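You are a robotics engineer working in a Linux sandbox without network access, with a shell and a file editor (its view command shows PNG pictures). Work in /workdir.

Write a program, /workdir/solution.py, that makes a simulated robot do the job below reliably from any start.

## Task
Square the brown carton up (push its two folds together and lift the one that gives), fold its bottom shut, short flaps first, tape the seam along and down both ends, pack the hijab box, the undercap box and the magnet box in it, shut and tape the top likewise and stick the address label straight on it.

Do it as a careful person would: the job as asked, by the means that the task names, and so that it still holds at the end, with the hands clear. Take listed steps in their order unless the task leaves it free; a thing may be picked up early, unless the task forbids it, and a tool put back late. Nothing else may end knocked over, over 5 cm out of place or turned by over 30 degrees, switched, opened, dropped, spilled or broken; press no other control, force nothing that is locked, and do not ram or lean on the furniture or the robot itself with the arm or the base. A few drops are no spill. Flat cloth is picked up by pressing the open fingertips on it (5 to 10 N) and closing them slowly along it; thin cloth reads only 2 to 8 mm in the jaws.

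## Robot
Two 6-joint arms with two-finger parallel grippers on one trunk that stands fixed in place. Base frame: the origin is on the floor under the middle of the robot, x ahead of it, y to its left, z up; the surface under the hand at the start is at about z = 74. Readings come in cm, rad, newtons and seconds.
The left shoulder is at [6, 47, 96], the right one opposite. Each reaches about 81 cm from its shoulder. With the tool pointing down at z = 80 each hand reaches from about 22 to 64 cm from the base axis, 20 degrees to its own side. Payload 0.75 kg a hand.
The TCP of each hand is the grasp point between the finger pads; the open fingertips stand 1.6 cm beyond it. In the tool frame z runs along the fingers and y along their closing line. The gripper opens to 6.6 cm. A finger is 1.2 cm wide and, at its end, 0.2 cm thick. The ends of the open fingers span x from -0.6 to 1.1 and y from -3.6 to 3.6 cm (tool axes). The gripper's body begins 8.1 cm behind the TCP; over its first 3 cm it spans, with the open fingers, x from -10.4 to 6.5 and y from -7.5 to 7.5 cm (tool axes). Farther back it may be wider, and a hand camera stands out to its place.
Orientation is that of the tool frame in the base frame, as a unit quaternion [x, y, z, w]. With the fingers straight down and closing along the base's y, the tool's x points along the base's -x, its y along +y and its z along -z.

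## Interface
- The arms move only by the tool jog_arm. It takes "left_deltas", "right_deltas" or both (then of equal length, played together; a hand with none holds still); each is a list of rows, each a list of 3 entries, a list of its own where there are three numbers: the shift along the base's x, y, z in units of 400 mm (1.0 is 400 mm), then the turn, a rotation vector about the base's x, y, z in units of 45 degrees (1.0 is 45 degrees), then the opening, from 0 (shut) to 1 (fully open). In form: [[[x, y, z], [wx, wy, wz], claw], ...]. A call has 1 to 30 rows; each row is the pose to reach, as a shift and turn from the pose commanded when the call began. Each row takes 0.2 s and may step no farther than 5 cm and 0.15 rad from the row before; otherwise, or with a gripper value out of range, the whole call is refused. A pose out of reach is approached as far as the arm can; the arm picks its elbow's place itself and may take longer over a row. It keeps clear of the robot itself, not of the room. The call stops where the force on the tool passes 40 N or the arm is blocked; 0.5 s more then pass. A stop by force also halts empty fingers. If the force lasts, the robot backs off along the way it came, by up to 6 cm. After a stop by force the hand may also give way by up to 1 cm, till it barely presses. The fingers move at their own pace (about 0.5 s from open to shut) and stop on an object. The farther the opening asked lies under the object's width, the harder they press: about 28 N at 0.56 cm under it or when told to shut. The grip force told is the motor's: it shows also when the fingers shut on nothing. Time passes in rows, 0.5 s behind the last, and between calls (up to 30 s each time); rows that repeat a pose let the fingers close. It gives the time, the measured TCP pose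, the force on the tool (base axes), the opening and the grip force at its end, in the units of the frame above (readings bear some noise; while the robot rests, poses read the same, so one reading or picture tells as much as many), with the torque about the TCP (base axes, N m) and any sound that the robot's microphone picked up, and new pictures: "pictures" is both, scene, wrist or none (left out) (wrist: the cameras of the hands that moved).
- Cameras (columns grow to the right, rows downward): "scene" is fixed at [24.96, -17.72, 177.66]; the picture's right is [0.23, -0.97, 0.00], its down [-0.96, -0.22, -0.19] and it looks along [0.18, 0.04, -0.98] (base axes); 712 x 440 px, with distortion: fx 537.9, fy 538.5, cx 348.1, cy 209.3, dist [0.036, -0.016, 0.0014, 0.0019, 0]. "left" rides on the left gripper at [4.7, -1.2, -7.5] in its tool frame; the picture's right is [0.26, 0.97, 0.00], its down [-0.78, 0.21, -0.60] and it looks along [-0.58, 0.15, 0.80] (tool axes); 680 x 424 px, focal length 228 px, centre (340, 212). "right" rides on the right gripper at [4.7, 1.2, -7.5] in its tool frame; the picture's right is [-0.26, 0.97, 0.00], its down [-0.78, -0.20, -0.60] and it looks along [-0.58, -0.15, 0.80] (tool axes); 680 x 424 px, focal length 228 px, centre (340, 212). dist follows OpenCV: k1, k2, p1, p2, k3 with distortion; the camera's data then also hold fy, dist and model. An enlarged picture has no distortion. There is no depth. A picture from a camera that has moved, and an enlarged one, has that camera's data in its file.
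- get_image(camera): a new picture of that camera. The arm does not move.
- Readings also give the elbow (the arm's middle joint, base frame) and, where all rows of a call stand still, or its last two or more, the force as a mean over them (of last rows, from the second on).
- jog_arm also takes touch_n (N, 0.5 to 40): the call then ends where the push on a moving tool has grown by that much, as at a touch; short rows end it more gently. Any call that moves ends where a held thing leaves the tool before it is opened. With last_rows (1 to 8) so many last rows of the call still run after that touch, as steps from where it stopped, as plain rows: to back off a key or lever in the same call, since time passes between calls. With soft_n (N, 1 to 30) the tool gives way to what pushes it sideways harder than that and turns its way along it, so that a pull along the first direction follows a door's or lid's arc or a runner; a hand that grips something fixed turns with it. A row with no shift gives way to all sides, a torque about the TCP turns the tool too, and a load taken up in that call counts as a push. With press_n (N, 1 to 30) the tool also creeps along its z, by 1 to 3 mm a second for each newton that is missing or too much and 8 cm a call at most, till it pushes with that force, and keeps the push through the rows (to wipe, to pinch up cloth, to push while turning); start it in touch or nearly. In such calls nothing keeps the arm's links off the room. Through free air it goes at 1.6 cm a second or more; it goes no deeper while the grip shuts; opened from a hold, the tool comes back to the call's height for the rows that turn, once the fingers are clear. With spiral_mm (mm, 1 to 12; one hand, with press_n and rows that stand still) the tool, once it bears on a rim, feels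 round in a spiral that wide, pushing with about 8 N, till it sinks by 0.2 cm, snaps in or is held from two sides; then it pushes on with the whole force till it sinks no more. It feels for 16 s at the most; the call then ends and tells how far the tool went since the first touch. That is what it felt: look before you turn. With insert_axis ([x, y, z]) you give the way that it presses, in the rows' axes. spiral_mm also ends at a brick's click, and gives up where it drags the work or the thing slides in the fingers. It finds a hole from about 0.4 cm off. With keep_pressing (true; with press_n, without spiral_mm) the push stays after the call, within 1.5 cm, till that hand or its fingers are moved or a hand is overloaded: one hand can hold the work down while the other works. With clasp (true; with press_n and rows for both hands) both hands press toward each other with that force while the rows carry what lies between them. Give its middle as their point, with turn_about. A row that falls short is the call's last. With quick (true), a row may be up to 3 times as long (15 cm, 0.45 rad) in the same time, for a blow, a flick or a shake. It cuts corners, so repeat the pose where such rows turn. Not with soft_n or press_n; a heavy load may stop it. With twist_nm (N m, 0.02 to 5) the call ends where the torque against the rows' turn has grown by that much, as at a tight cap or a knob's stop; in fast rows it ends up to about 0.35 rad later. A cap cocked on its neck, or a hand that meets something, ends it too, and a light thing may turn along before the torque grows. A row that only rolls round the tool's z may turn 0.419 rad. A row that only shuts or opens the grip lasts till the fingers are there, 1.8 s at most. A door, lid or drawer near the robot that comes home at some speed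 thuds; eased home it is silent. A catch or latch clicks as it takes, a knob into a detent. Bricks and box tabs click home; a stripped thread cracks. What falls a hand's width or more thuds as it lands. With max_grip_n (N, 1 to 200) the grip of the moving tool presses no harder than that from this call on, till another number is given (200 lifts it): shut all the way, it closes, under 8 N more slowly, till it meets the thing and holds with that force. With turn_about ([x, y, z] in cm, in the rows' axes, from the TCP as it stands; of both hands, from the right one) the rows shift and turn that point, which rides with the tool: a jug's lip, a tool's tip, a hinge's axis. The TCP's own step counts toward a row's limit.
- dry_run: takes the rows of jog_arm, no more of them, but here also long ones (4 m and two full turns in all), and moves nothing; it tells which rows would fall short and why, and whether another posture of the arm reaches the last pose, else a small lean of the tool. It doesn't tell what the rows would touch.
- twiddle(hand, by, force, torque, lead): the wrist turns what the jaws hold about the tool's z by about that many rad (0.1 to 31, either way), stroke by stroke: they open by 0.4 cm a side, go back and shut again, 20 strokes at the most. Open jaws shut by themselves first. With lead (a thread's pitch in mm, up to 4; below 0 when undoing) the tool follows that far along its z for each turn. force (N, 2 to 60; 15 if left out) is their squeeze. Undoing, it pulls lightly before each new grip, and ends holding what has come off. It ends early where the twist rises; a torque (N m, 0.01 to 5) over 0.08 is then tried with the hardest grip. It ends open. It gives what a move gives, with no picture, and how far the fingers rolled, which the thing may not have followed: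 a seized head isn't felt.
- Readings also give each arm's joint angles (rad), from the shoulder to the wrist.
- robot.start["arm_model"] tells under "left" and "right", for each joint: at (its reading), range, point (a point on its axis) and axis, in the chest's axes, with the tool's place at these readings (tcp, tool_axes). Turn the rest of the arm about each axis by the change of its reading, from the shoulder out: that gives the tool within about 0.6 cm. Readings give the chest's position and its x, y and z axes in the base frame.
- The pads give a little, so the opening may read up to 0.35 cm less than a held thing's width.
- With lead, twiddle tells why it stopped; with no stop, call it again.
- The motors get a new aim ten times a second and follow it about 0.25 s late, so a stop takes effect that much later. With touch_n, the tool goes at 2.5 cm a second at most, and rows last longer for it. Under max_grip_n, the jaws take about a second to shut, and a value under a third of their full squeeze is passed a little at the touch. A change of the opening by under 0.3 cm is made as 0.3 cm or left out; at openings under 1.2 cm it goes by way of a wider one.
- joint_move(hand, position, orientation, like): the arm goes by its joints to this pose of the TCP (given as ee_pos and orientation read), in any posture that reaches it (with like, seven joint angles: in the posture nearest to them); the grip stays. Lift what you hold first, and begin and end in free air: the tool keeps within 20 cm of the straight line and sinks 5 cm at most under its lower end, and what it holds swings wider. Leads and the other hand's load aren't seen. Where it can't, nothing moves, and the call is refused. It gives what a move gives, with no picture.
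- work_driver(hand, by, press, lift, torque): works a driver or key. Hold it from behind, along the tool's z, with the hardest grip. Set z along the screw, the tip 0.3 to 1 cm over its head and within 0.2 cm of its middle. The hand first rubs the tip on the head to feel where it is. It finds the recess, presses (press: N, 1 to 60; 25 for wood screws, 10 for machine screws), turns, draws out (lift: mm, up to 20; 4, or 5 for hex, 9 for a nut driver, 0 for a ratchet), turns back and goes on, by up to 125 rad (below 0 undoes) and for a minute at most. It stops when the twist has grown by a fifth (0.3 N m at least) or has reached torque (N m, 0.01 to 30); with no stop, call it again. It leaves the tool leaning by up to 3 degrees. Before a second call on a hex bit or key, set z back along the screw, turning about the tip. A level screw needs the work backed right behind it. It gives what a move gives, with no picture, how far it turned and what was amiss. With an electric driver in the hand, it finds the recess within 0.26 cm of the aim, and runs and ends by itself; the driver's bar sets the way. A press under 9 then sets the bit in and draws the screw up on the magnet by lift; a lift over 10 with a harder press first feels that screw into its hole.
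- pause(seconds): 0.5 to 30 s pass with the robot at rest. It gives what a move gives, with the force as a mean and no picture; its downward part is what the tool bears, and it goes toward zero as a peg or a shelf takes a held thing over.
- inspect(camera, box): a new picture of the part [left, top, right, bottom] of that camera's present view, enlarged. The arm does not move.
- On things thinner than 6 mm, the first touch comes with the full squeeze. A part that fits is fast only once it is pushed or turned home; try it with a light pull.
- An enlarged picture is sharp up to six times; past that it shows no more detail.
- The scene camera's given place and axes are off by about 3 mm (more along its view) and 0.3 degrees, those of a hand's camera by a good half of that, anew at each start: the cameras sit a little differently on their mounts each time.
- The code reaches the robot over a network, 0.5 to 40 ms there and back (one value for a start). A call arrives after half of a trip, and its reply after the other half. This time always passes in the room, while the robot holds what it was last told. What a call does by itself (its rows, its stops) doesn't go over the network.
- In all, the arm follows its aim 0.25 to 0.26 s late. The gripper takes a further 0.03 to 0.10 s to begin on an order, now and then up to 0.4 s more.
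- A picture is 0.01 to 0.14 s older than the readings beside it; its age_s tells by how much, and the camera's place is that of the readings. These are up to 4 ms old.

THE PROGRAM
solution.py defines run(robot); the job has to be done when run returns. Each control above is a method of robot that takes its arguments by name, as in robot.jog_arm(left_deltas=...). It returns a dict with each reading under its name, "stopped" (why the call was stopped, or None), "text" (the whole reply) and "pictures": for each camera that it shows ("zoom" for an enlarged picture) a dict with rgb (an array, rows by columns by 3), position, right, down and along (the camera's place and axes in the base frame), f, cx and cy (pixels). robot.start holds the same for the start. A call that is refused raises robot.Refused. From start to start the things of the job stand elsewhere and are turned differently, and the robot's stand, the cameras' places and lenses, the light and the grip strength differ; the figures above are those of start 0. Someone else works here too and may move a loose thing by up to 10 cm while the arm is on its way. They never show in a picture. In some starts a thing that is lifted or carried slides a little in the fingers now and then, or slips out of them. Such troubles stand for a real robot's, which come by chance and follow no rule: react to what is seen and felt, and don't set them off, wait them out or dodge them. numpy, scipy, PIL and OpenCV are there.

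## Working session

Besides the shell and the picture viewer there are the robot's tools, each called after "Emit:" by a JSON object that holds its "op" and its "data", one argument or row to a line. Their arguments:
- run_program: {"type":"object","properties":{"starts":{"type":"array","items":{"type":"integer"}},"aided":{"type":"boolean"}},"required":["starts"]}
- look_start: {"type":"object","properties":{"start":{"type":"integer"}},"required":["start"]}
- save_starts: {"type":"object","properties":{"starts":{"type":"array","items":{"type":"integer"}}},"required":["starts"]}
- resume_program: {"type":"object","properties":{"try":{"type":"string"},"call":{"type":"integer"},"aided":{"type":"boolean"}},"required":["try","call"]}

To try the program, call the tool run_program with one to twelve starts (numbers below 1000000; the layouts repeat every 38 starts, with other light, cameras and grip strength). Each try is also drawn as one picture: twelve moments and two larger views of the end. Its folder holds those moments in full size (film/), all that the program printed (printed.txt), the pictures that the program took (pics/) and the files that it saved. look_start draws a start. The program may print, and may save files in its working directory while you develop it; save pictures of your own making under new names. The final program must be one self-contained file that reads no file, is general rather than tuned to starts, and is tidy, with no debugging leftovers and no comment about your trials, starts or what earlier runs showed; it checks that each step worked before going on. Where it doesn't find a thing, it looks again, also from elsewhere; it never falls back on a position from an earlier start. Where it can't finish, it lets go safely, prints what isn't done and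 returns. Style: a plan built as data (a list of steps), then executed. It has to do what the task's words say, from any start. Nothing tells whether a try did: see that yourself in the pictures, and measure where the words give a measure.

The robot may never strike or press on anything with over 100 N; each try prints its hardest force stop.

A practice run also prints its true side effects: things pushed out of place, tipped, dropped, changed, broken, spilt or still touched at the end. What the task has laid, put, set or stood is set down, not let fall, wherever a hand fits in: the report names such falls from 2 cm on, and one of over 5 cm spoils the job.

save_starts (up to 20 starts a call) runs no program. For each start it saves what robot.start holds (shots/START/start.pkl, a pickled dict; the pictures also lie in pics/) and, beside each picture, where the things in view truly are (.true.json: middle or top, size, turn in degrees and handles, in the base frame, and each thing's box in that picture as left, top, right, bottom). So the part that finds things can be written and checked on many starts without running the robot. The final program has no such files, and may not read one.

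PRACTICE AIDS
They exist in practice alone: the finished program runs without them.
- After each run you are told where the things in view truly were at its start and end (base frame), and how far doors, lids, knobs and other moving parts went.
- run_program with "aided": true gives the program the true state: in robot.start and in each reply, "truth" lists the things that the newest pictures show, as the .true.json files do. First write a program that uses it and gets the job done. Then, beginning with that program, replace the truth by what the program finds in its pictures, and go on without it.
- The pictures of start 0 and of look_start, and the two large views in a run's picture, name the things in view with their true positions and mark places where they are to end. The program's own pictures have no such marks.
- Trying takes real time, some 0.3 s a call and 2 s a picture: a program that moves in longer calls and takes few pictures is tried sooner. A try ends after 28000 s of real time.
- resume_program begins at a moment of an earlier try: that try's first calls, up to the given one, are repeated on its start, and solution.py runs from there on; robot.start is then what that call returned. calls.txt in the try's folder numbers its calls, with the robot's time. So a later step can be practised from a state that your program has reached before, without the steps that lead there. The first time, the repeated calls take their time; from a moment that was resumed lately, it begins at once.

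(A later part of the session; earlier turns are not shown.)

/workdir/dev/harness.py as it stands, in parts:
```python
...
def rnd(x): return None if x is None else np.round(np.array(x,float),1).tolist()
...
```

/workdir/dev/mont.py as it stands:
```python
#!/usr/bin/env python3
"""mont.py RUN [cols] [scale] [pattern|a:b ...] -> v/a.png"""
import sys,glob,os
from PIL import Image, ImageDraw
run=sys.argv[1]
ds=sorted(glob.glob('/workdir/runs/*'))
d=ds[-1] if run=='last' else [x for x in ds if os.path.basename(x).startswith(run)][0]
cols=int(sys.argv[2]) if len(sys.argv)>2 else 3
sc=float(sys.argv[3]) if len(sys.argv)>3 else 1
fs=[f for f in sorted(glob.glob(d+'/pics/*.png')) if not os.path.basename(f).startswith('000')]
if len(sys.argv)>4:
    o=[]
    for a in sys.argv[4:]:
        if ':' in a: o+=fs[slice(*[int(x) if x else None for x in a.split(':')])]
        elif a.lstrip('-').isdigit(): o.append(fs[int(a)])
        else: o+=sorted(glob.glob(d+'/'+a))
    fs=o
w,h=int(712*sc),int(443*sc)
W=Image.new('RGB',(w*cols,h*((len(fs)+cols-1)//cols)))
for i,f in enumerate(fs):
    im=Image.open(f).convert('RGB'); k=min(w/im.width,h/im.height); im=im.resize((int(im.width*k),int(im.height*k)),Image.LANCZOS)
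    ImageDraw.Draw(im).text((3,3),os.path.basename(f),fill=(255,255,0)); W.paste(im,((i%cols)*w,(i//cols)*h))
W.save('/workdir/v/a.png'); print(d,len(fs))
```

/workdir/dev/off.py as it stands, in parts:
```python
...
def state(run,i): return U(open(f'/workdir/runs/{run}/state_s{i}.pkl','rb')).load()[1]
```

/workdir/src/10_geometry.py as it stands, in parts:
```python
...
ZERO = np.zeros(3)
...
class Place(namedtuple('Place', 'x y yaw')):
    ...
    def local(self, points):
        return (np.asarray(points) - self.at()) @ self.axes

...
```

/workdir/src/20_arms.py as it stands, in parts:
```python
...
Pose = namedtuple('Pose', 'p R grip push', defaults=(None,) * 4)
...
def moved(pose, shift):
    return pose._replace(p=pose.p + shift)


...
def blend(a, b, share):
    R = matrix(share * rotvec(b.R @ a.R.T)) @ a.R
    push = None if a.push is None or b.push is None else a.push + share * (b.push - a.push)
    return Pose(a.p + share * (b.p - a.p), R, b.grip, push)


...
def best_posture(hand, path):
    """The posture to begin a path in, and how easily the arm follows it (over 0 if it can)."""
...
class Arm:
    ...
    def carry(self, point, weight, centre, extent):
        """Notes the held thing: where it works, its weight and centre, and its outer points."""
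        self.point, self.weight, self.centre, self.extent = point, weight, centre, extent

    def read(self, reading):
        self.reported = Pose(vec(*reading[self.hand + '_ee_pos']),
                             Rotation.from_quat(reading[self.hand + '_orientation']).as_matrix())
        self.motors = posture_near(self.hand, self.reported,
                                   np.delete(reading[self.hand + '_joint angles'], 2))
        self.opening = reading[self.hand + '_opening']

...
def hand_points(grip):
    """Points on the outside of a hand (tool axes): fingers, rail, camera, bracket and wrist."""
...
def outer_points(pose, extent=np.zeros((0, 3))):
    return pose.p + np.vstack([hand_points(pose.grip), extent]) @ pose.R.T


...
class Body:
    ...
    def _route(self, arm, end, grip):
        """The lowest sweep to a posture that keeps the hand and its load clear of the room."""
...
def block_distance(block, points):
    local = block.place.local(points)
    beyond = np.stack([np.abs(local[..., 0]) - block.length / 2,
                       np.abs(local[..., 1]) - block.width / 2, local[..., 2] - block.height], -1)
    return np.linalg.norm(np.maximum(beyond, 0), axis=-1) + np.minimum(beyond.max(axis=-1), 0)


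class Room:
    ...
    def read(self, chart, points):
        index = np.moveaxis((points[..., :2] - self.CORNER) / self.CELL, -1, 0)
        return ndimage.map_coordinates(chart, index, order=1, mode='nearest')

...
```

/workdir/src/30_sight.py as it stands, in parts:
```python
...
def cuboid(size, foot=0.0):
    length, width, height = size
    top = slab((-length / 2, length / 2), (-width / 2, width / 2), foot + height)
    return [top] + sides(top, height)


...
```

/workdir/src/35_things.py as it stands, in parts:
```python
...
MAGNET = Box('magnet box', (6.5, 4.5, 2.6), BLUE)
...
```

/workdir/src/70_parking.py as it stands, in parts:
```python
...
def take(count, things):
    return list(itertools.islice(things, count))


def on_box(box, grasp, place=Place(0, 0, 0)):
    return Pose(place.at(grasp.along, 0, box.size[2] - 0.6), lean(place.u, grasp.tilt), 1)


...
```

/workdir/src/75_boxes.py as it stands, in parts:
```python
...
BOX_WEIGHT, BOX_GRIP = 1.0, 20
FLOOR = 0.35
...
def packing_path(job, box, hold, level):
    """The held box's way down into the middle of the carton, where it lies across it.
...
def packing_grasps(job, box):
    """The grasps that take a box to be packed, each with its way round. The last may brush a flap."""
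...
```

View /workdir/v/a.png

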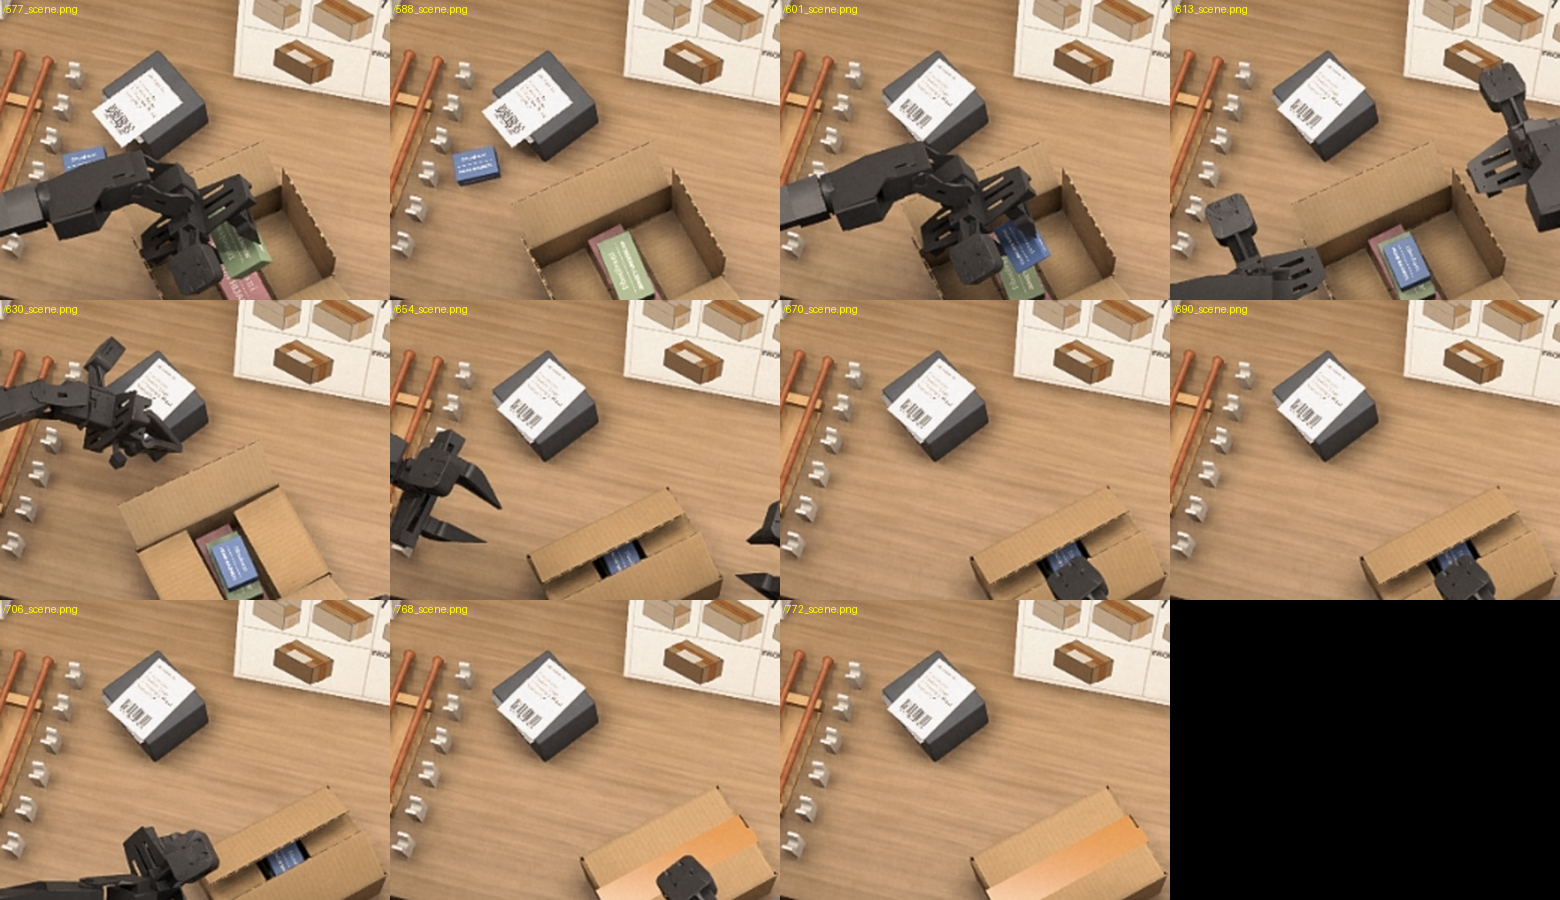

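```bash
cd /workdir; cat src/70_parking.py src/75_boxes.py
```

```text
# --------------------------------------------------------------------------------------------
# Making room: the boxes wait where they are out of the way and can be taken to be packed
# --------------------------------------------------------------------------------------------

# How far the fingers are tilted along the box, and how far along it they hold it.
Grasp = namedtuple('Grasp', 'tilt along')
SPREAD = 34


def take(count, things):
    return list(itertools.islice(things, count))


def on_box(box, grasp, place=Place(0, 0, 0)):
    return Pose(place.at(grasp.along, 0, box.size[2] - 0.6), lean(place.u, grasp.tilt), 1)


def packing_grasp(box):
    """The grasp that keeps the hand's camera inside the wall when the box lies across the carton."""
    return Grasp(22, min(3.0, box.size[0] / 2 - 3.2))


def descent_points(pose):
    return np.vstack([outer_points(moved(pose, up * Z)) for up in (0, 5)])


def can_reach(job, pose, without, spare=0.4, hand='left'):
    """Whether a hand can come down to a pose."""
    if slack(hand, pose) < 3.5:
        return False
    points = descent_points(pose)
    return (job.room.clearance(points, without) > spare and points[:, 2].min() > TABLE + 0.2
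            and best_posture(hand, [moved(pose, 6 * Z), pose])[1] > -0.03)


def possible_grasps(job, box, place, without):
    """The grasps that take a box from a place, each with the way round that it goes with."""
    far = box.size[0] / 2 - 2.2
    for spare, tilt, along, way in itertools.product((1.0, 0.4), (0, 15, -15, 28, -28, 40), (0, -far, far),
                                                     place.both_ways()):
        if can_reach(job, on_box(box, Grasp(tilt, along), way), without, spare):
            yield Grasp(tilt, along), way


def footprint(box, step=1.4):
    length, width, _ = box.size
    return grid((-length / 2, length / 2), (-width / 2, width / 2), 1, step).reshape(-1, 3)


# Where the fingertip begins, its shift, how hard it presses down, and where that brings the box.
Nudge = namedtuple('Nudge', 'tip shift press end')


def nudges(box, start):
    """The ways for a fingertip to move a box: by pushing against a side, or by bearing on its top."""
    length, width, height = box.size
    spread = (length ** 2 + width ** 2) / 12
    for distance, side in itertools.product((2, 4, 7, 10), (0, 90, 180, 270)):
        way, half = heading(start.yaw + side), (width if side % 180 else length) / 2
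        for offset in length * vec(-0.35, -0.15, 0, 0.15, 0.35) if side % 180 and distance < 5 else (0,):
            share = distance / (spread + offset ** 2)
            x, y, _ = start.at() + spread * share * way
            yield Nudge(start.at(up=1.2) + offset * np.cross(Z, way) - (half + 1.8) * way, (distance + 1.3) * way,
                        0, Place(x, y, start.yaw - math.degrees(offset * share)))
    for distance, way in itertools.product((4, 7, 10, 13), map(heading, range(0, 360, 20))):
        x, y, _ = start.at() + distance * way
        # Borne on too near its leading edge, the box would tip over it.
        lead = (vec(length, width) / 2 - 0.9 * height) * (way @ start.axes)[:2]
        yield Nudge(start.at(*lead, height), distance * way, 6, Place(x, y, start.yaw))


def nudging_plan(job, box):
    """An arm, its pose and a nudge that bring a box within the left hand's grasp, or nearer to it."""
    def ease(place):
        return (len(take(6, possible_grasps(job, box, place, [box.name])))
                + min(10, max(slack('left', on_box(box, Grasp(28, 0), way)) for way in place.both_ways())))

    start, options = job.boxes[box], []
    for nudge in nudges(box, start):
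        swept = np.vstack([start.toward(nudge.end, share).world(footprint(box)) for share in (0.3, 0.6, 1)])
        if job.room.clearance(swept, [box.name]) > 0.6 and job.room.elbow_room(swept).min() > 0.5:
            options.append((ease(nudge.end) - norm(nudge.shift) / 6 - nudge.press / 2, nudge))
    least = ease(start) - 3
    for _, nudge in sorted((option for option in options if option[0] > least), key=lambda option: -option[0]):
        tilts, touched = ((12, 24, 35), [box.name]) if nudge.press else ((15, 30, 45, 58), [])
        for tilt, arm, swing, roll in itertools.product(tilts, job.body.arms, (0, 25, -25, 50, -50), (0, 90, -90)):
            pose = tip_at(nudge.tip, lean(heading(bearing(nudge.tip - SHOULDER[arm.hand]) + swing), tilt, roll), 0)
            if (can_reach(job, pose, touched, hand=arm.hand)
                    and can_reach(job, moved(pose, nudge.shift), [box.name], hand=arm.hand)):
                return arm, pose, nudge
    return None


def open_carton(place):
    return Block(place, 2 * END, 2 * (SIDE + FLAP * sin_cos(SPREAD)[0]), UPRIGHT + FLAP)


def needed_points(job):
    """The low points that the carton and the hands take up until the boxes are packed."""
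    if job.rim == UPRIGHT:
        points = [floor_points(job.standing), hands_points([cradle(job, job.standing, 2)])]
    else:
        points = [standing_points(job, job.standing), flipping_points(job, job.flipping)]
    if job.rim is None:
        slide = [job.carton.toward(job.squaring, share) for share in np.linspace(0, 1, 6)]
        points += [squaring_points(job, job.squaring)] + [flat_points(place) for place in slide]
    points = np.vstack(points)
    return points[points[:, 2] < TABLE + 4.8]


class Spots:
    """The places where a box could wait if it were the only one: its own first, then the roomiest.

    margin is the room to keep where a touch would do no harm: to the carton and the other boxes.
    """

    def __init__(self, job, box, margin):
        room, needed = job.room, spatial.cKDTree(needed_points(job)[:, :2])
        self.box, self.margin, hold = box, margin, on_box(box, packing_grasp(box))
        self.body, self.hand = Place(0, 0, 0).world(footprint(box)), descent_points(hold)
        self.places = np.array(job.boxes[box].both_ways() + list(itertools.product(
            np.arange(26.5, 58), np.arange(6, 42), range(0, 360, 15))))
        self.spare = np.full(len(self.places), 1.0)
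        self._need(4.0, [hold.p - WRIST_TO_TCP * hold.R[:, 2]],
                   lambda wrists: ARM_LENGTH - np.linalg.norm(wrists - SHOULDER['left'], axis=-1))
        self._need(0.5, self.body, room.elbow_room)
        self._need(0.7, self.body, partial(room.distances, without=MOVABLE))
        self._need(margin, self.hand, partial(block_distance, open_carton(job.standing)))
        self._need(0.5, self.hand, partial(room.distances, without=MOVABLE))
        self._need(0.6 + 0.6 * margin, Place(0, 0, 0).world(footprint(box, 0.7)),
                   lambda points: needed.query(points[..., :2], distance_upper_bound=3)[0])
        own = (self.places[:, :2] == job.boxes[box][:2]).all(axis=1)
        away = np.linalg.norm(self.places[:, :2] - job.standing[:2], axis=1)
        order = np.argsort(-(9 * own + self.spare + away / 100))
        self.places = self.places[np.r_[order[:50], order[50::1 + len(order) // 600]]]

    def _world(self, points):
        (x, y, z), (middle_x, middle_y, yaw) = np.transpose(points), self.places.T[..., None]
        sin, cos = np.sin(np.radians(yaw)), np.cos(np.radians(yaw))
        return np.stack(np.broadcast_arrays(middle_x + x * cos - y * sin, middle_y + x * sin + y * cos, z),
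                        axis=-1)

    def _need(self, least, points, distance):
        spare = np.minimum(self.spare, distance(self._world(points)).min(axis=1) - least)
        self.places, self.spare = self.places[spare > 0], spare[spare > 0]

    def clear_of(self, blocks, with_fingers=False):
        """For each block, which spots keep the box clear of it."""
        points = self._world(np.vstack([self.body, self.hand[with_fingers & (self.hand[:, 2] < TABLE + 6)]]))
        return np.array([block_distance(block, points).min(axis=1) > 0.7 + self.margin / 2 for block in blocks],
                        bool).reshape(len(blocks), len(points))


class Parking:
    """A search for moves that bring the boxes to spots where none blocks the hand's way to another."""

    def __init__(self, job, boxes, margin):
        self.job, self.spots, self.together = job, {box: Spots(job, box, margin) for box in boxes}, {}
        for first, later in itertools.combinations(boxes, 2):
            blocks = [Block(Place(*place), *later.size) for place in self.spots[later].places]
            self.together[later, first] = self.spots[first].clear_of(blocks, with_fingers=True)
            self.together[first, later] = self.together[later, first].T

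    def plan(self):
        return self._moves({box: np.ones(len(spots.places), bool) for box, spots in self.spots.items()})

    def _goals(self, box, options):
        """The spots that are free for a box now, each with the options that it leaves to the others."""
        blocks = [self.job.room.blocks[other.name] for other in self.job.boxes if other != box]
        for index in np.flatnonzero(options[box] & self.spots[box].clear_of(blocks).all(axis=0)):
            left = {other: options[other] & self.together[box, other][index] for other in options if other != box}
            if all(map(np.any, left.values())) and all(self.together[a, b][np.ix_(left[a], left[b])].any()
                                                       for a, b in itertools.combinations(left, 2)):
                yield Place(*self.spots[box].places[index]), left

    def _moves(self, options):
        """The moves, or None. options tells which spots are open to each box that still needs one."""
        job = self.job
        for box in options:
            start, tried = job.boxes[box], []
            grasps = take(6, possible_grasps(job, box, start, [box.name]))
            for goal, left in self._goals(box, options):
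                stays, hold = goal.near(start, 0.01, 0.01), on_box(box, packing_grasp(box), goal)
                if len(tried) == 10 or not (stays or grasps):
                    break
                if (any(goal.near(place, 1.5, 20) for place in tried)
                        or best_posture('left', [moved(hold, 6 * Z), hold])[1] < 0.05):
                    continue
                moves = ((box, grasp, way, end) for grasp, way in grasps for end in goal.both_ways()
                         if can_reach(job, on_box(box, grasp, end), [box.name]))
                moves = [] if stays else take(1, moves)
                if stays or moves:
                    tried.append(goal)
                    note_box(job, box, goal)
                    rest = self._moves(left)
                    note_box(job, box, start)
                    if rest is not None:
                        return moves + rest
        return None if options else []
# --------------------------------------------------------------------------------------------
# Moving and packing the boxes
# --------------------------------------------------------------------------------------------

BOX_WEIGHT, BOX_GRIP = 1.0, 20
FLOOR = 0.35


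# A box in the left hand: the TCP's pose in its axes, where it stood, and how its top looked then.
Load = namedtuple('Load', 'box hold origin lettering')


def holds_box(job, box):
    return abs(job.left.opening - box.size[1] + 0.1) < 0.45


def look_closely(job, box, place, doubt):
    """The box's place as the left hand's camera sees it, if it is still about there.

    That camera tells the place along the box, whose ends it sees at a slant, only within a doubt.
    """
    seen = fit_box(job.wrist_view(job.left), box, place, doubt, 18)
    if not seen:
        return None
    along, across, _ = place.local(seen[0].at())
    if abs(along) > doubt or not seen[0].near(place.shifted(along), 1.2 + doubt / 3, 15):
        return None
    return place.shifted(np.clip(along, -0.4, 0.4), across)._replace(yaw=seen[0].yaw)


def hover_over(job, box, grasp, place):
    """Brings the open left hand over a box. Gives the box's place as the hand sees it."""
    body, arm, pose = job.body, job.left, on_box(box, grasp, place)
    for doubt in (1.8, 4):
        body.reach(arm, moved(pose, 7 * Z), pose)
        body.shift(arm, -2.5 * Z)
        body.settle(arm)
        seen = look_closely(job, box, place, doubt)
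        if seen:
            return seen
        body.shift(arm, 5 * Z)
        find_box(job, box)
        if not job.boxes[box].near(place, 0.8, 6):
            break
    raise Trouble(f'the {box.name} is no longer where it was')


def lettering(view, pose, box, hold):
    """The print on top of a held box as the hand's camera shows it if the box sits like that."""
    length, width, height = box.size
    points = seen_on(grid((-length / 2, length / 2), (0.6 - width / 2, width / 2 - 0.6), height, 0.15), hold, pose)
    light = view.sample(view.light, points)
    pattern = ((ndimage.gaussian_filter(light, 1.2) - ndimage.gaussian_filter(light, 4))
               * ndimage.minimum_filter(view.inside(view.project(points)), 9))
    return pattern / (norm(pattern) + 1e-6)


def take_box(job, box, grasp, place):
    body, arm, place = job.body, job.left, hover_over(job, box, grasp, place)
    pose = on_box(box, grasp, place)
    body.go(arm, moved(pose, 3 * Z), speed=1)
    body.settle(arm)
    body.go(arm, pose, speed=1)
    if arm.lag()[2] < -0.9:
        body.shift(arm, 7 * Z)
        raise Trouble(f'the fingers do not get round the {box.name}')
    body.go(arm, Pose(grip=0), hold=7, max_grip_n=BOX_GRIP)
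    hold = Pose(place.local(arm.pose.p) * (1, 0, 1), on_box(box, grasp).R)
    corners = np.vstack(cuboid(box.size)[1:])
    arm.carry(-hold.p @ hold.R, BOX_WEIGHT, (box.size[2] / 2 * Z - hold.p) @ hold.R, (corners - hold.p) @ hold.R)
    del job.room.blocks[box.name]
    job.held = Load(box, hold, place, lettering(job.wrist_view(arm), arm.pose, box, hold))
    body.shift(arm, 7 * Z, speed=1.2, may_stop=True)
    if not holds_box(job, box):
        raise Trouble(f'the {box.name} does not come up')


def hold_now(job):
    """The TCP's pose in the axes of the held box, which may have slid between the fingers."""
    (box, hold, _, before), arm = job.held, job.left
    if not holds_box(job, box):
        raise Trouble(f'the {box.name} has slipped out of the fingers')
    view = job.wrist_view(arm)

    def merit(other):
        change = norm(other.p - hold.p) + 6 * norm(rotvec(other.R @ hold.R.T))
        return float((lettering(view, arm.pose, box, other) * before).sum()) - 0.03 * change

    seen, match = best_hold(hold, merit, np.arange(-2.4, 2.5, 0.4), (0, 0.3, 0.6, 0.9), range(-28, 29, 4))
    log('   hold_now', box.name, rnd(seen.p - hold.p), rnd(np.degrees(rotvec(seen.R @ hold.R.T))[1]), round(match, 2))
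    return seen if match > 0.4 else hold


def holding_at(hold, base, axes):
    """The pose that gives the held box these axes, with the middle of its base at a point."""
    return Pose(base + axes @ hold.p, axes @ hold.R)


def let_go(job):
    job.left.empty()
    job.held = None
    job.body.go(job.left, job.left.pose, Pose(grip=1), hold=4)


def set_box_down(job, goal):
    body, arm, box = job.body, job.left, job.held.box
    pose = holding_at(job.held.hold, goal.at(), goal.axes)
    body.reach(arm, moved(pose, 7 * Z), pose)
    pose = holding_at(hold_now(job), goal.at(), goal.axes)
    body.go(arm, moved(pose, 5 * Z))
    body.settle(arm)
    body.go(arm, moved(pose, -0.5 * Z), speed=1)
    let_go(job)
    note_box(job, box, goal)
    body.shift(arm, 8 * Z, speed=2)


def nudge_box(job, arm, pose, nudge):
    body, end, way = job.body, moved(pose, nudge.shift), unit(nudge.shift)
    job.stand_clear(arms=[other for other in body.arms if other is not arm])
    body.reach(arm, moved(pose, 8 * Z), pose, end)
    body.go(arm, moved(pose, 4 * Z))
    body.settle(arm)
    body.go(arm, pose, speed=1)
    if arm.lag()[2] > -0.9:
        body.go(arm, Pose(push=-nudge.press * Z), end._replace(push=-nudge.press * Z + 2 * way), speed=0.8)
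    body.go(arm, Pose(push=ZERO), Pose(arm.goal.p + 8 * Z - way), speed=2)


def choose_parking(job, boxes):
    """Chooses the places for the work on the carton. Gives the moves of boxes that they call for."""
    standing = [job.standing] if job.rim else standing_places(job)
    for margin in (1, 0):
        flipping = [job.flipping] if job.rim == UPRIGHT else flipping_places(job, 0.7 + 0.8 * margin)
        for job.flipping, job.standing in itertools.product(flipping, standing):
            moves = Parking(job, boxes, margin).plan()
            if moves is not None:
                return moves
    raise Trouble('there is no room for the boxes beside the carton')


def boxes_stayed(job):
    """Looks for the boxes, and tells whether they are where they were left, out of the way."""
    noted, needed = dict(job.boxes), needed_points(job)
    find_boxes(job)
    return all(job.boxes[box].near(place, 2, 20) and block_distance(job.room.blocks[box.name], needed).min() > 0.2
               for box, place in noted.items())


def make_room(job):
    """Brings the boxes out of the way of the work on the carton, and within reach to be packed."""
    find_boxes(job)
    for _ in range(7):
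        stuck = [box for box, place in job.boxes.items()
                 if not any(possible_grasps(job, box, place, MOVABLE[1:]))]
        nudging = next(filter(None, (nudging_plan(job, box) for box in stuck)), None)
        if nudging:
            nudge_box(job, *nudging)
            find_boxes(job)
            continue
        moves = choose_parking(job, [box for box in job.boxes if box not in stuck])
        for box, grasp, start, goal in moves:
            take_box(job, box, grasp, start)
            set_box_down(job, goal)
        if (not moves or boxes_stayed(job)) and not stuck:
            return
    raise Trouble('a box is out of reach')


def keep_room(job):
    if not boxes_stayed(job):
        make_room(job)


def packing_path(job, box, hold, level):
    """The held box's way down into the middle of the carton, where it lies across it.

    The hand leans as far as it must to reach, so that the box lands on its near lower edge.
    """
    place, half = job.carton, box.size[1] / 2

    def pose(way, up):
        for angle in range(0, 41):
            axes = turn(-place.n, angle) @ way.axes
            edge = place.at(-half + 0.22 * min(max(angle - 17, 0), up * 3), 0, level + up)
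            leaning = holding_at(hold, edge + half * turn(-place.n, angle) @ place.u, axes)
            if slack('left', leaning) > 3.6:
                break
        return leaning

    paths = [[pose(way, up) for up in np.linspace(20 - level, 0, 9)]
             for way in place._replace(yaw=place.yaw - 90).both_ways()]
    paths.sort(key=lambda path: abs(path[-1].R[:, 2] @ place.u))
    return max(paths, key=lambda path: min(-0.02, best_posture('left', path)[1]))


def packing_grasps(job, box):
    """The grasps that take a box to be packed, each with its way round. The last may brush a flap."""
    best, carton = packing_grasp(box), job.room.blocks['carton']
    for spare, tilt, along, way in itertools.product((0.1, -0.8), (0, -4, 4), (0, 0.6, -0.6),
                                                     job.boxes[box].both_ways()):
        grasp = Grasp(best.tilt + tilt, best.along + along)
        pose = on_box(box, grasp, way)
        if (block_distance(carton, descent_points(pose)).min() > spare
                and can_reach(job, pose, [box.name, 'carton'], 0.1)):
            yield grasp, way


def pack(job, box):
    """Lays a box across the middle of the carton, on the boxes that are in it."""
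    body, arm = job.body, job.left
    level = FLOOR + sum(other.size[2] for other in BOXES if other not in job.boxes)
    for _ in range(3):
        shift_carton(job, job.standing, 2.5, 7)
        find_box(job, box)
        grasps = take(1, packing_grasps(job, box))
        if grasps:
            break
        make_room(job)
    else:
        raise Trouble(f'the hand cannot take the {box.name} to pack it')
    take_box(job, box, *grasps[0])
    body.reach(arm, *packing_path(job, box, job.held.hold, level))
    confirm_carton(job)
    hold = hold_now(job)
    if not same_hold(hold, job.held.hold, 1.8, 15):
        raise Trouble(f'the {box.name} has slid in the fingers')
    path = packing_path(job, box, hold, level)
    body.go(arm, *path[:3], speed=1.5)
    body.settle(arm, times=2)
    body.go(arm, *path[3:], moved(path[-1], -0.4 * Z), speed=0.8)
    let_go(job)
    body.go(arm, *path[-2::-1], speed=1.5)
    across = job.carton._replace(yaw=job.carton.yaw + 90)
    seen, _ = job.find(f'{box.name} in the carton', lambda view: fit_box(view, box, across, 3, 15, level),
                       across.at(up=level), 12)
    log('   packed', rnd(job.carton.local(seen.at())), round(seen.yaw - across.yaw))
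    del job.boxes[box]
```

```bash
cd /workdir; cat dev/off.py; python - <<E
exec(open('/workdir/dev/off.py').read())
job=state('190_start76',13)
print(job.boxes, job.label)
g,way=take(1,packing_grasps(job,MAGNET))[0]
pose=on_box(MAGNET,g,way)
for up in (0,2,4,6,8):
    P=outer_points(moved(pose,up*Z)); d=block_distance(job.room.blocks['label'],P); i=d.argmin()
    print(up,round(d.min(),2),hand_points(1)[i],job.label.local(P[i]).round(1), round(block_distance(job.room.blocks['feeder'],P).min(),2))
print(g,way)
E
grep -n "13 pack" -A8 runs/190_start76/log.txt | cut -c1-200; cat dev/t31.py; cat dev/t106.py
```

```text
import sys,glob,pickle,time,numpy as np,cv2
src='\n\n'.join(open(f).read() for f in sorted(glob.glob('/workdir/src/[0-9]*.py'))); log=lambda *a:None; rnd=lambda x:np.round(np.array(x,float),1).tolist(); exec(src)
class U(pickle.Unpickler):
    def persistent_load(s,n): return globals().get(n) or type(n,(),{})
def state(run,i): return U(open(f'/workdir/runs/{run}/state_s{i}.pkl','rb')).load()[1]
{Box(name='magnet box', size=(6.5, 4.5, 2.6), colour=Colour(hue=122, spread=35, depth=(0.15, 1.0), light=(-1.0, 0.8), pale=False)): Place(x=np.float64(47.173750000000005), y=np.float64(19.47435714285714), yaw=np.float64(118.02496387553342))} Place(x=np.float64(56.37064788732394), y=np.float64(13.021915492957746), yaw=np.float64(-35.409271278932465))
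0 2.29 [-1.96  5.5  -2.4 ] [-7.9  4.4  5. ] 4.2
2 2.29 [-1.96  5.5  -2.4 ] [-7.9  4.4  7. ] 4.51
4 2.46 [-1.45  4.75 -0.9 ] [-8.2  3.7  7.4] 4.74
6 2.73 [-1.008  4.1    0.4  ] [-8.4  3.1  8. ] 5.01
8 3.15 [-0.6  3.5  1.6] [-8.6  2.5  8.7] 5.34
Grasp(tilt=22, along=0.04999999999999982) Place(x=np.float64(47.173750000000005), y=np.float64(19.47435714285714), yaw=np.float64(-61.975036124466556))
170:>> 13 pack the magnet box call 551 t=1131 17:21:05
171-   fit_standing_carton ([35.4, -8.2, -48.1], (-42, 0, -42, 6, 0)) TRUE [35.7, -8.2, -50.0] {'btf': -42, 'rtf': 0, 'bw': 92} (79.2, 90) 7.2s
172-   look_closely magnet box [47.3, 19.4, -59.0] exp [47.2, 19.4, -61.7] TRUE ([47.5, 19.2, 75.3], -62.0, 0) 1.5s
173-   confirm [0.1, 0.3, 0.0] -1 0.38 0.39
174-   hold_now magnet box [-2.1, 0.0, 0.9] -27.2 0.39
175-   packed [0.3, 0.1, 0.0] -3
176-== saved s14 call 575 t=1172
177->> 14 fold the short top flaps call 575 t=1172 17:21:49
178-   fit_standing_carton ([35.4, -8.2, -48.1], (-42, 0, -42, 6, 0)) TRUE [35.7, -8.2, -50.0] {'btf': -42, 'rtf': 0, 'bw': 92, 'rw': 88} (79.2, 90) 5.3s
from load import *
import time
EDGE={1:30,15:30,29:30,31:30,26:35}
def mock(s):
    j=Job.__new__(Job); j.room=Room(); j.left,j.right='left','right'; j.boxes={}; j.body=type('B',(),{'arms':[type('A',(),{'hand':h}) for h in('left','right')]}); j.rim=None; j.room.edge=EDGE.get(s,25); [j.room.blocks.pop(k) for k in Room.UNSEEN]
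    T=things(s); D={t['name']:t for t in T}; P=lambda t:Place(*t['centre'][:2],t['yaw'])
    if 'brown carton' in D: j.carton=P(D['brown carton'])
    else: j.carton=fit_flat_carton(View(pic(tucked().get(s) or f'/workdir/shots/{s}/pics/000_scene.png')),Place(42,-14,-90),16,42)
    j.room.blocks['carton']=Block(j.carton.shifted(WIDTH/2),LENGTH+WIDTH,2*TUBE,1.3)
    l=P(D['address label']); j.label=l._replace(yaw=wrap(l.yaw+90,180))
    j.room.blocks['feeder']=Block(j.label.shifted(2.6),12,12,FEEDER_HEIGHT); j.room.blocks['label']=Block(j.label,*LABEL_SIZE,FEEDER_HEIGHT)
    g=json.load(open('/workdir/dev/guns.json'))[str(s)]
    if g: j.gun=Place(*g); note_gun(j)
    for b in BOXES: note_box(j,b,P(D[b.name]))
    by=next((t['centre'][1] for t in T if 'bracket' in t['name']),36)
    c=j.room.cells(); low=(c[...,1]>by-1.2)&(c[...,0]>j.room.edge+5)&(c[...,0]<j.room.edge+40)
    j.room.chart(low,c[...,0]>70,~low&(c[...,0]>j.room.edge))
    return j
def outline_(im,place,l,w,col,P): cv2.polylines(im,[np.array([P(p) for p in place.world(slab((-l/2,l/2),(-w/2,w/2),0))])],True,col,1,cv2.LINE_AA)
if __name__=='__main__':
  ims=[]
  for s in (map(int,sys.argv[1:]) if sys.argv[1:] else range(38)):
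    t0=time.time(); j=mock(s); j.squaring=squaring_place(j); o=f'{s:2} sq {j.squaring.y} '
    first=dict(j.boxes)
    for k in range(5):
      stuck=[b for b in BOXES if not any(possible_grasps(j,b,j.boxes[b],MOVABLE[1:]))]
      d=next(((b,d) for b in stuck for d in [nudging_plan(j,b)] if d),None)
      if d: b,(_,p,nu)=d; o+=f'nudge {b.name[0]} {nu.shift[:2].round()} '; note_box(j,b,nu.end); continue
      try: plan=choose_parking(j,[b for b in BOXES if b not in stuck])
      except Trouble: plan=None
      need=needed_points(j); o+=f'| {j.standing.y} {j.flipping.y} of {[p.y for p in flipping_places(j,1.5)]}'
      for b,g,w,e in plan or []: note_box(j,b,e); o+=f' {b.name[0]}{g.tilt} '
      if not stuck or not plan: break
    if plan is None or stuck: o+=' STUCK '+str([len(list(possible_grasps(j,b,j.boxes[b],[b.name]))) for b in BOXES])
    im=np.full((180,240,3),255,np.uint8); P=lambda p:(int((50-p[1])*3.5),int((70-p[0])*3.5))
    im[j.room.free[(np.arange(180)[:,None]/-3.5*2+110).astype(int),(np.arange(240)[None]/-3.5*2+270).astype(int)]==0]=200
    for p in need: cv2.circle(im,P(p),1,(255,200,120),-1)
    for b in BOXES: outline_(im,first[b],*b.size[:2],(170,170,170),P)
    print(o,f'{time.time()-t0:.1f}s',flush=True)
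    for b,col in zip(BOXES,((255,0,120),(0,160,0),(0,0,255))): outline_(im,j.boxes[b],*b.size[:2],col,P)
    f=j.room.blocks['feeder']; outline_(im,f.place,12,12,(0,0,0),P); cv2.putText(im,str(s),(3,14),0,.5,(0,0,0),1); ims.append(im)
  sheet(ims,7)
exec(open('/workdir/dev/off.py').read())
for run in ('190_start75','190_start113','190_start76'):
    job=state(run,18); label=job.label
    print(run,rnd(label),rnd(job.carton))
    def path(tilt, roll,swing=0):
        return [tip_at(label.at(along + LABEL_HOLD - LABEL_SIZE[0] / 2, 0, FEEDER_HEIGHT + up),
                       lean(label.u, tilt, roll), 0.5) for along, up in ((-5.5, 7), (-4, 0), (0, 0))]
    for tilt in (76,68,60,52,44):
      for roll in (-90,90):
        p=path(tilt,roll)
        print('  ',tilt,roll,round(min(job.room.clearance(outer_points(pose), ['label', 'feeder']) for pose in p),1),round(best_posture('left',p)[1],2),rnd([slack('left',x) for x in p]),rnd(postures('left',p[-1])[0]),'| R',round(best_posture('right',p)[1],2))
```

```bash
cd /workdir; ls runs/190_start76/pics | awk -F_ '$1>=588 && $1<=601' | grep png | tr '\n' ' '; python dev/mont.py 190_start76 3 0.75 $(cd runs/190_start76; ls pics/*.png | awk -F'[/_]' '$2>=590 && $2<=601')
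```

```text
588_scene.png 589_zoom.png 593_left.png 598_left.png 601_scene.png /workdir/runs/190_start76 3
```

View /workdir/v/a.png

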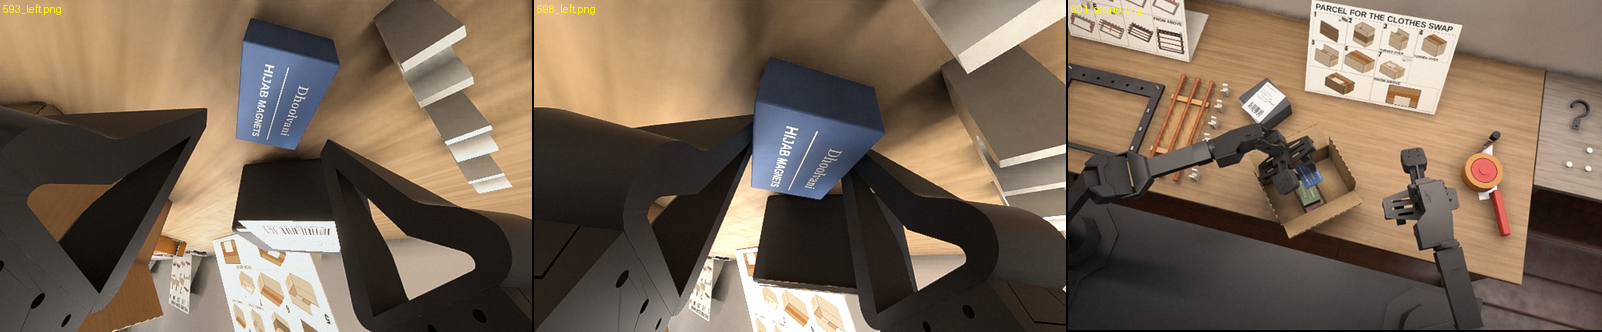

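```bash
cd /workdir; cat > dev/t107.py <<'E'
exec(open('/workdir/dev/off.py').read())
job=state('190_start76',13)
box=MAGNET; arm=job.left
g,way=take(1,packing_grasps(job,box))[0]
pose=on_box(box,g,way)
hold = Pose(way.local(pose.p) * (1, 0, 1), on_box(box, g).R)
corners = np.vstack(cuboid(box.size)[1:])
arm.carry(-hold.p @ hold.R, BOX_WEIGHT, (box.size[2] / 2 * Z - hold.p) @ hold.R, (corners - hold.p) @ hold.R)
del job.room.blocks[box.name]
up=moved(pose,7*Z)._replace(grip=0,push=ZERO)
arm.q=best_posture('left',[up,pose])[0]; arm.goal=up
path=packing_path(job,box,hold,FLOOR+7.2)
end,_=best_posture('left',path)
print(arm.q.round(2),end.round(2))
route=job.body._route(arm,end,0)
prev=up
dense=(cuboid(box.size)); 
for p in route[:8]:
  for s in (0.25,.5,.75,1):
    b=blend(prev._replace(push=None),p,s)
    P=outer_points(b._replace(grip=0),arm.extent); d=block_distance(job.room.blocks['label'],P); i=d.argmin()
    print(s,rnd(b.p),round(d.min(),2),i>=len(hand_points(0)),rnd(job.label.local(P[i])))
  prev=p
E
python dev/t107.py
```

```text
[ 0.51  0.48  1.74  0.36  0.62 -0.83] [ 0.98  0.71  0.9   0.37  1.08 -1.62]
0.25 [47.4, 18.8, 83.8] 1.09 True [-6.7, 0.1, 7.9]
0.5 [47.7, 18.2, 84.6] 1.36 True [-6.1, -0.4, 8.8]
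0.75 [48.0, 17.6, 85.5] 2.2 True [-5.5, -0.8, 9.7]
1 [48.2, 17.0, 86.3] 3.1 True [-4.9, -1.2, 10.6]
0.25 [48.3, 16.4, 87.1] 4.03 True [-4.4, -1.7, 11.5]
0.5 [48.5, 15.8, 88.0] 4.96 True [-3.9, -2.1, 12.5]
0.75 [48.6, 15.2, 88.8] 5.87 False [-7.2, -2.5, 13.2]
1 [48.8, 14.7, 89.7] 6.59 True [-8.2, 0.7, 13.6]
0.25 [48.8, 14.1, 90.6] 7.26 True [-7.8, 0.3, 14.5]
0.5 [48.8, 13.6, 91.4] 7.99 True [-7.3, -0.1, 15.3]
0.75 [48.8, 13.1, 92.3] 8.78 True [-6.9, -0.4, 16.2]
1 [48.9, 12.5, 93.1] 9.51 True [-9.2, -4.3, 16.3]
0.25 [48.7, 11.8, 93.6] 9.87 True [-8.9, -4.8, 16.8]
0.5 [48.5, 11.1, 94.1] 10.28 True [-8.7, -5.4, 17.2]
0.75 [48.3, 10.4, 94.6] 10.73 True [-8.4, -5.9, 17.7]
1 [48.1, 9.7, 95.1] 11.22 True [-8.1, -6.5, 18.1]
0.25 [47.8, 9.1, 95.4] 11.6 True [-7.9, -7.1, 18.4]
0.5 [47.5, 8.4, 95.7] 12.01 True [-7.6, -7.7, 18.7]
0.75 [47.2, 7.7, 96.0] 12.45 True [-7.4, -8.3, 19.0]
1 [47.0, 7.1, 96.3] 12.91 True [-7.2, -8.8, 19.3]
0.25 [46.6, 6.4, 96.6] 13.4 True [-7.0, -9.4, 19.6]
0.5 [46.3, 5.8, 96.9] 13.91 True [-6.9, -10.0, 19.9]
0.75 [46.0, 5.2, 97.2] 14.44 True [-6.7, -10.7, 20.2]
1 [45.6, 4.5, 97.5] 14.98 True [-6.5, -11.3, 20.5]
0.25 [45.2, 3.9, 97.8] 15.55 True [-6.4, -11.9, 20.8]
0.5 [44.9, 3.3, 98.1] 16.13 True [-6.3, -12.5, 21.1]
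0.75 [44.5, 2.7, 98.4] 16.72 True [-6.1, -13.1, 21.4]
1 [44.1, 2.1, 98.7] 17.32 True [-6.0, -13.8, 21.7]
0.25 [43.7, 1.5, 99.0] 17.94 True [-5.9, -14.4, 22.0]
0.5 [43.2, 0.9, 99.3] 18.56 True [-5.8, -15.0, 22.3]
0.75 [42.8, 0.3, 99.6] 19.2 True [-5.7, -15.7, 22.6]
1 [42.4, -0.3, 99.9] 19.84 True [-5.6, -16.3, 22.9]
```

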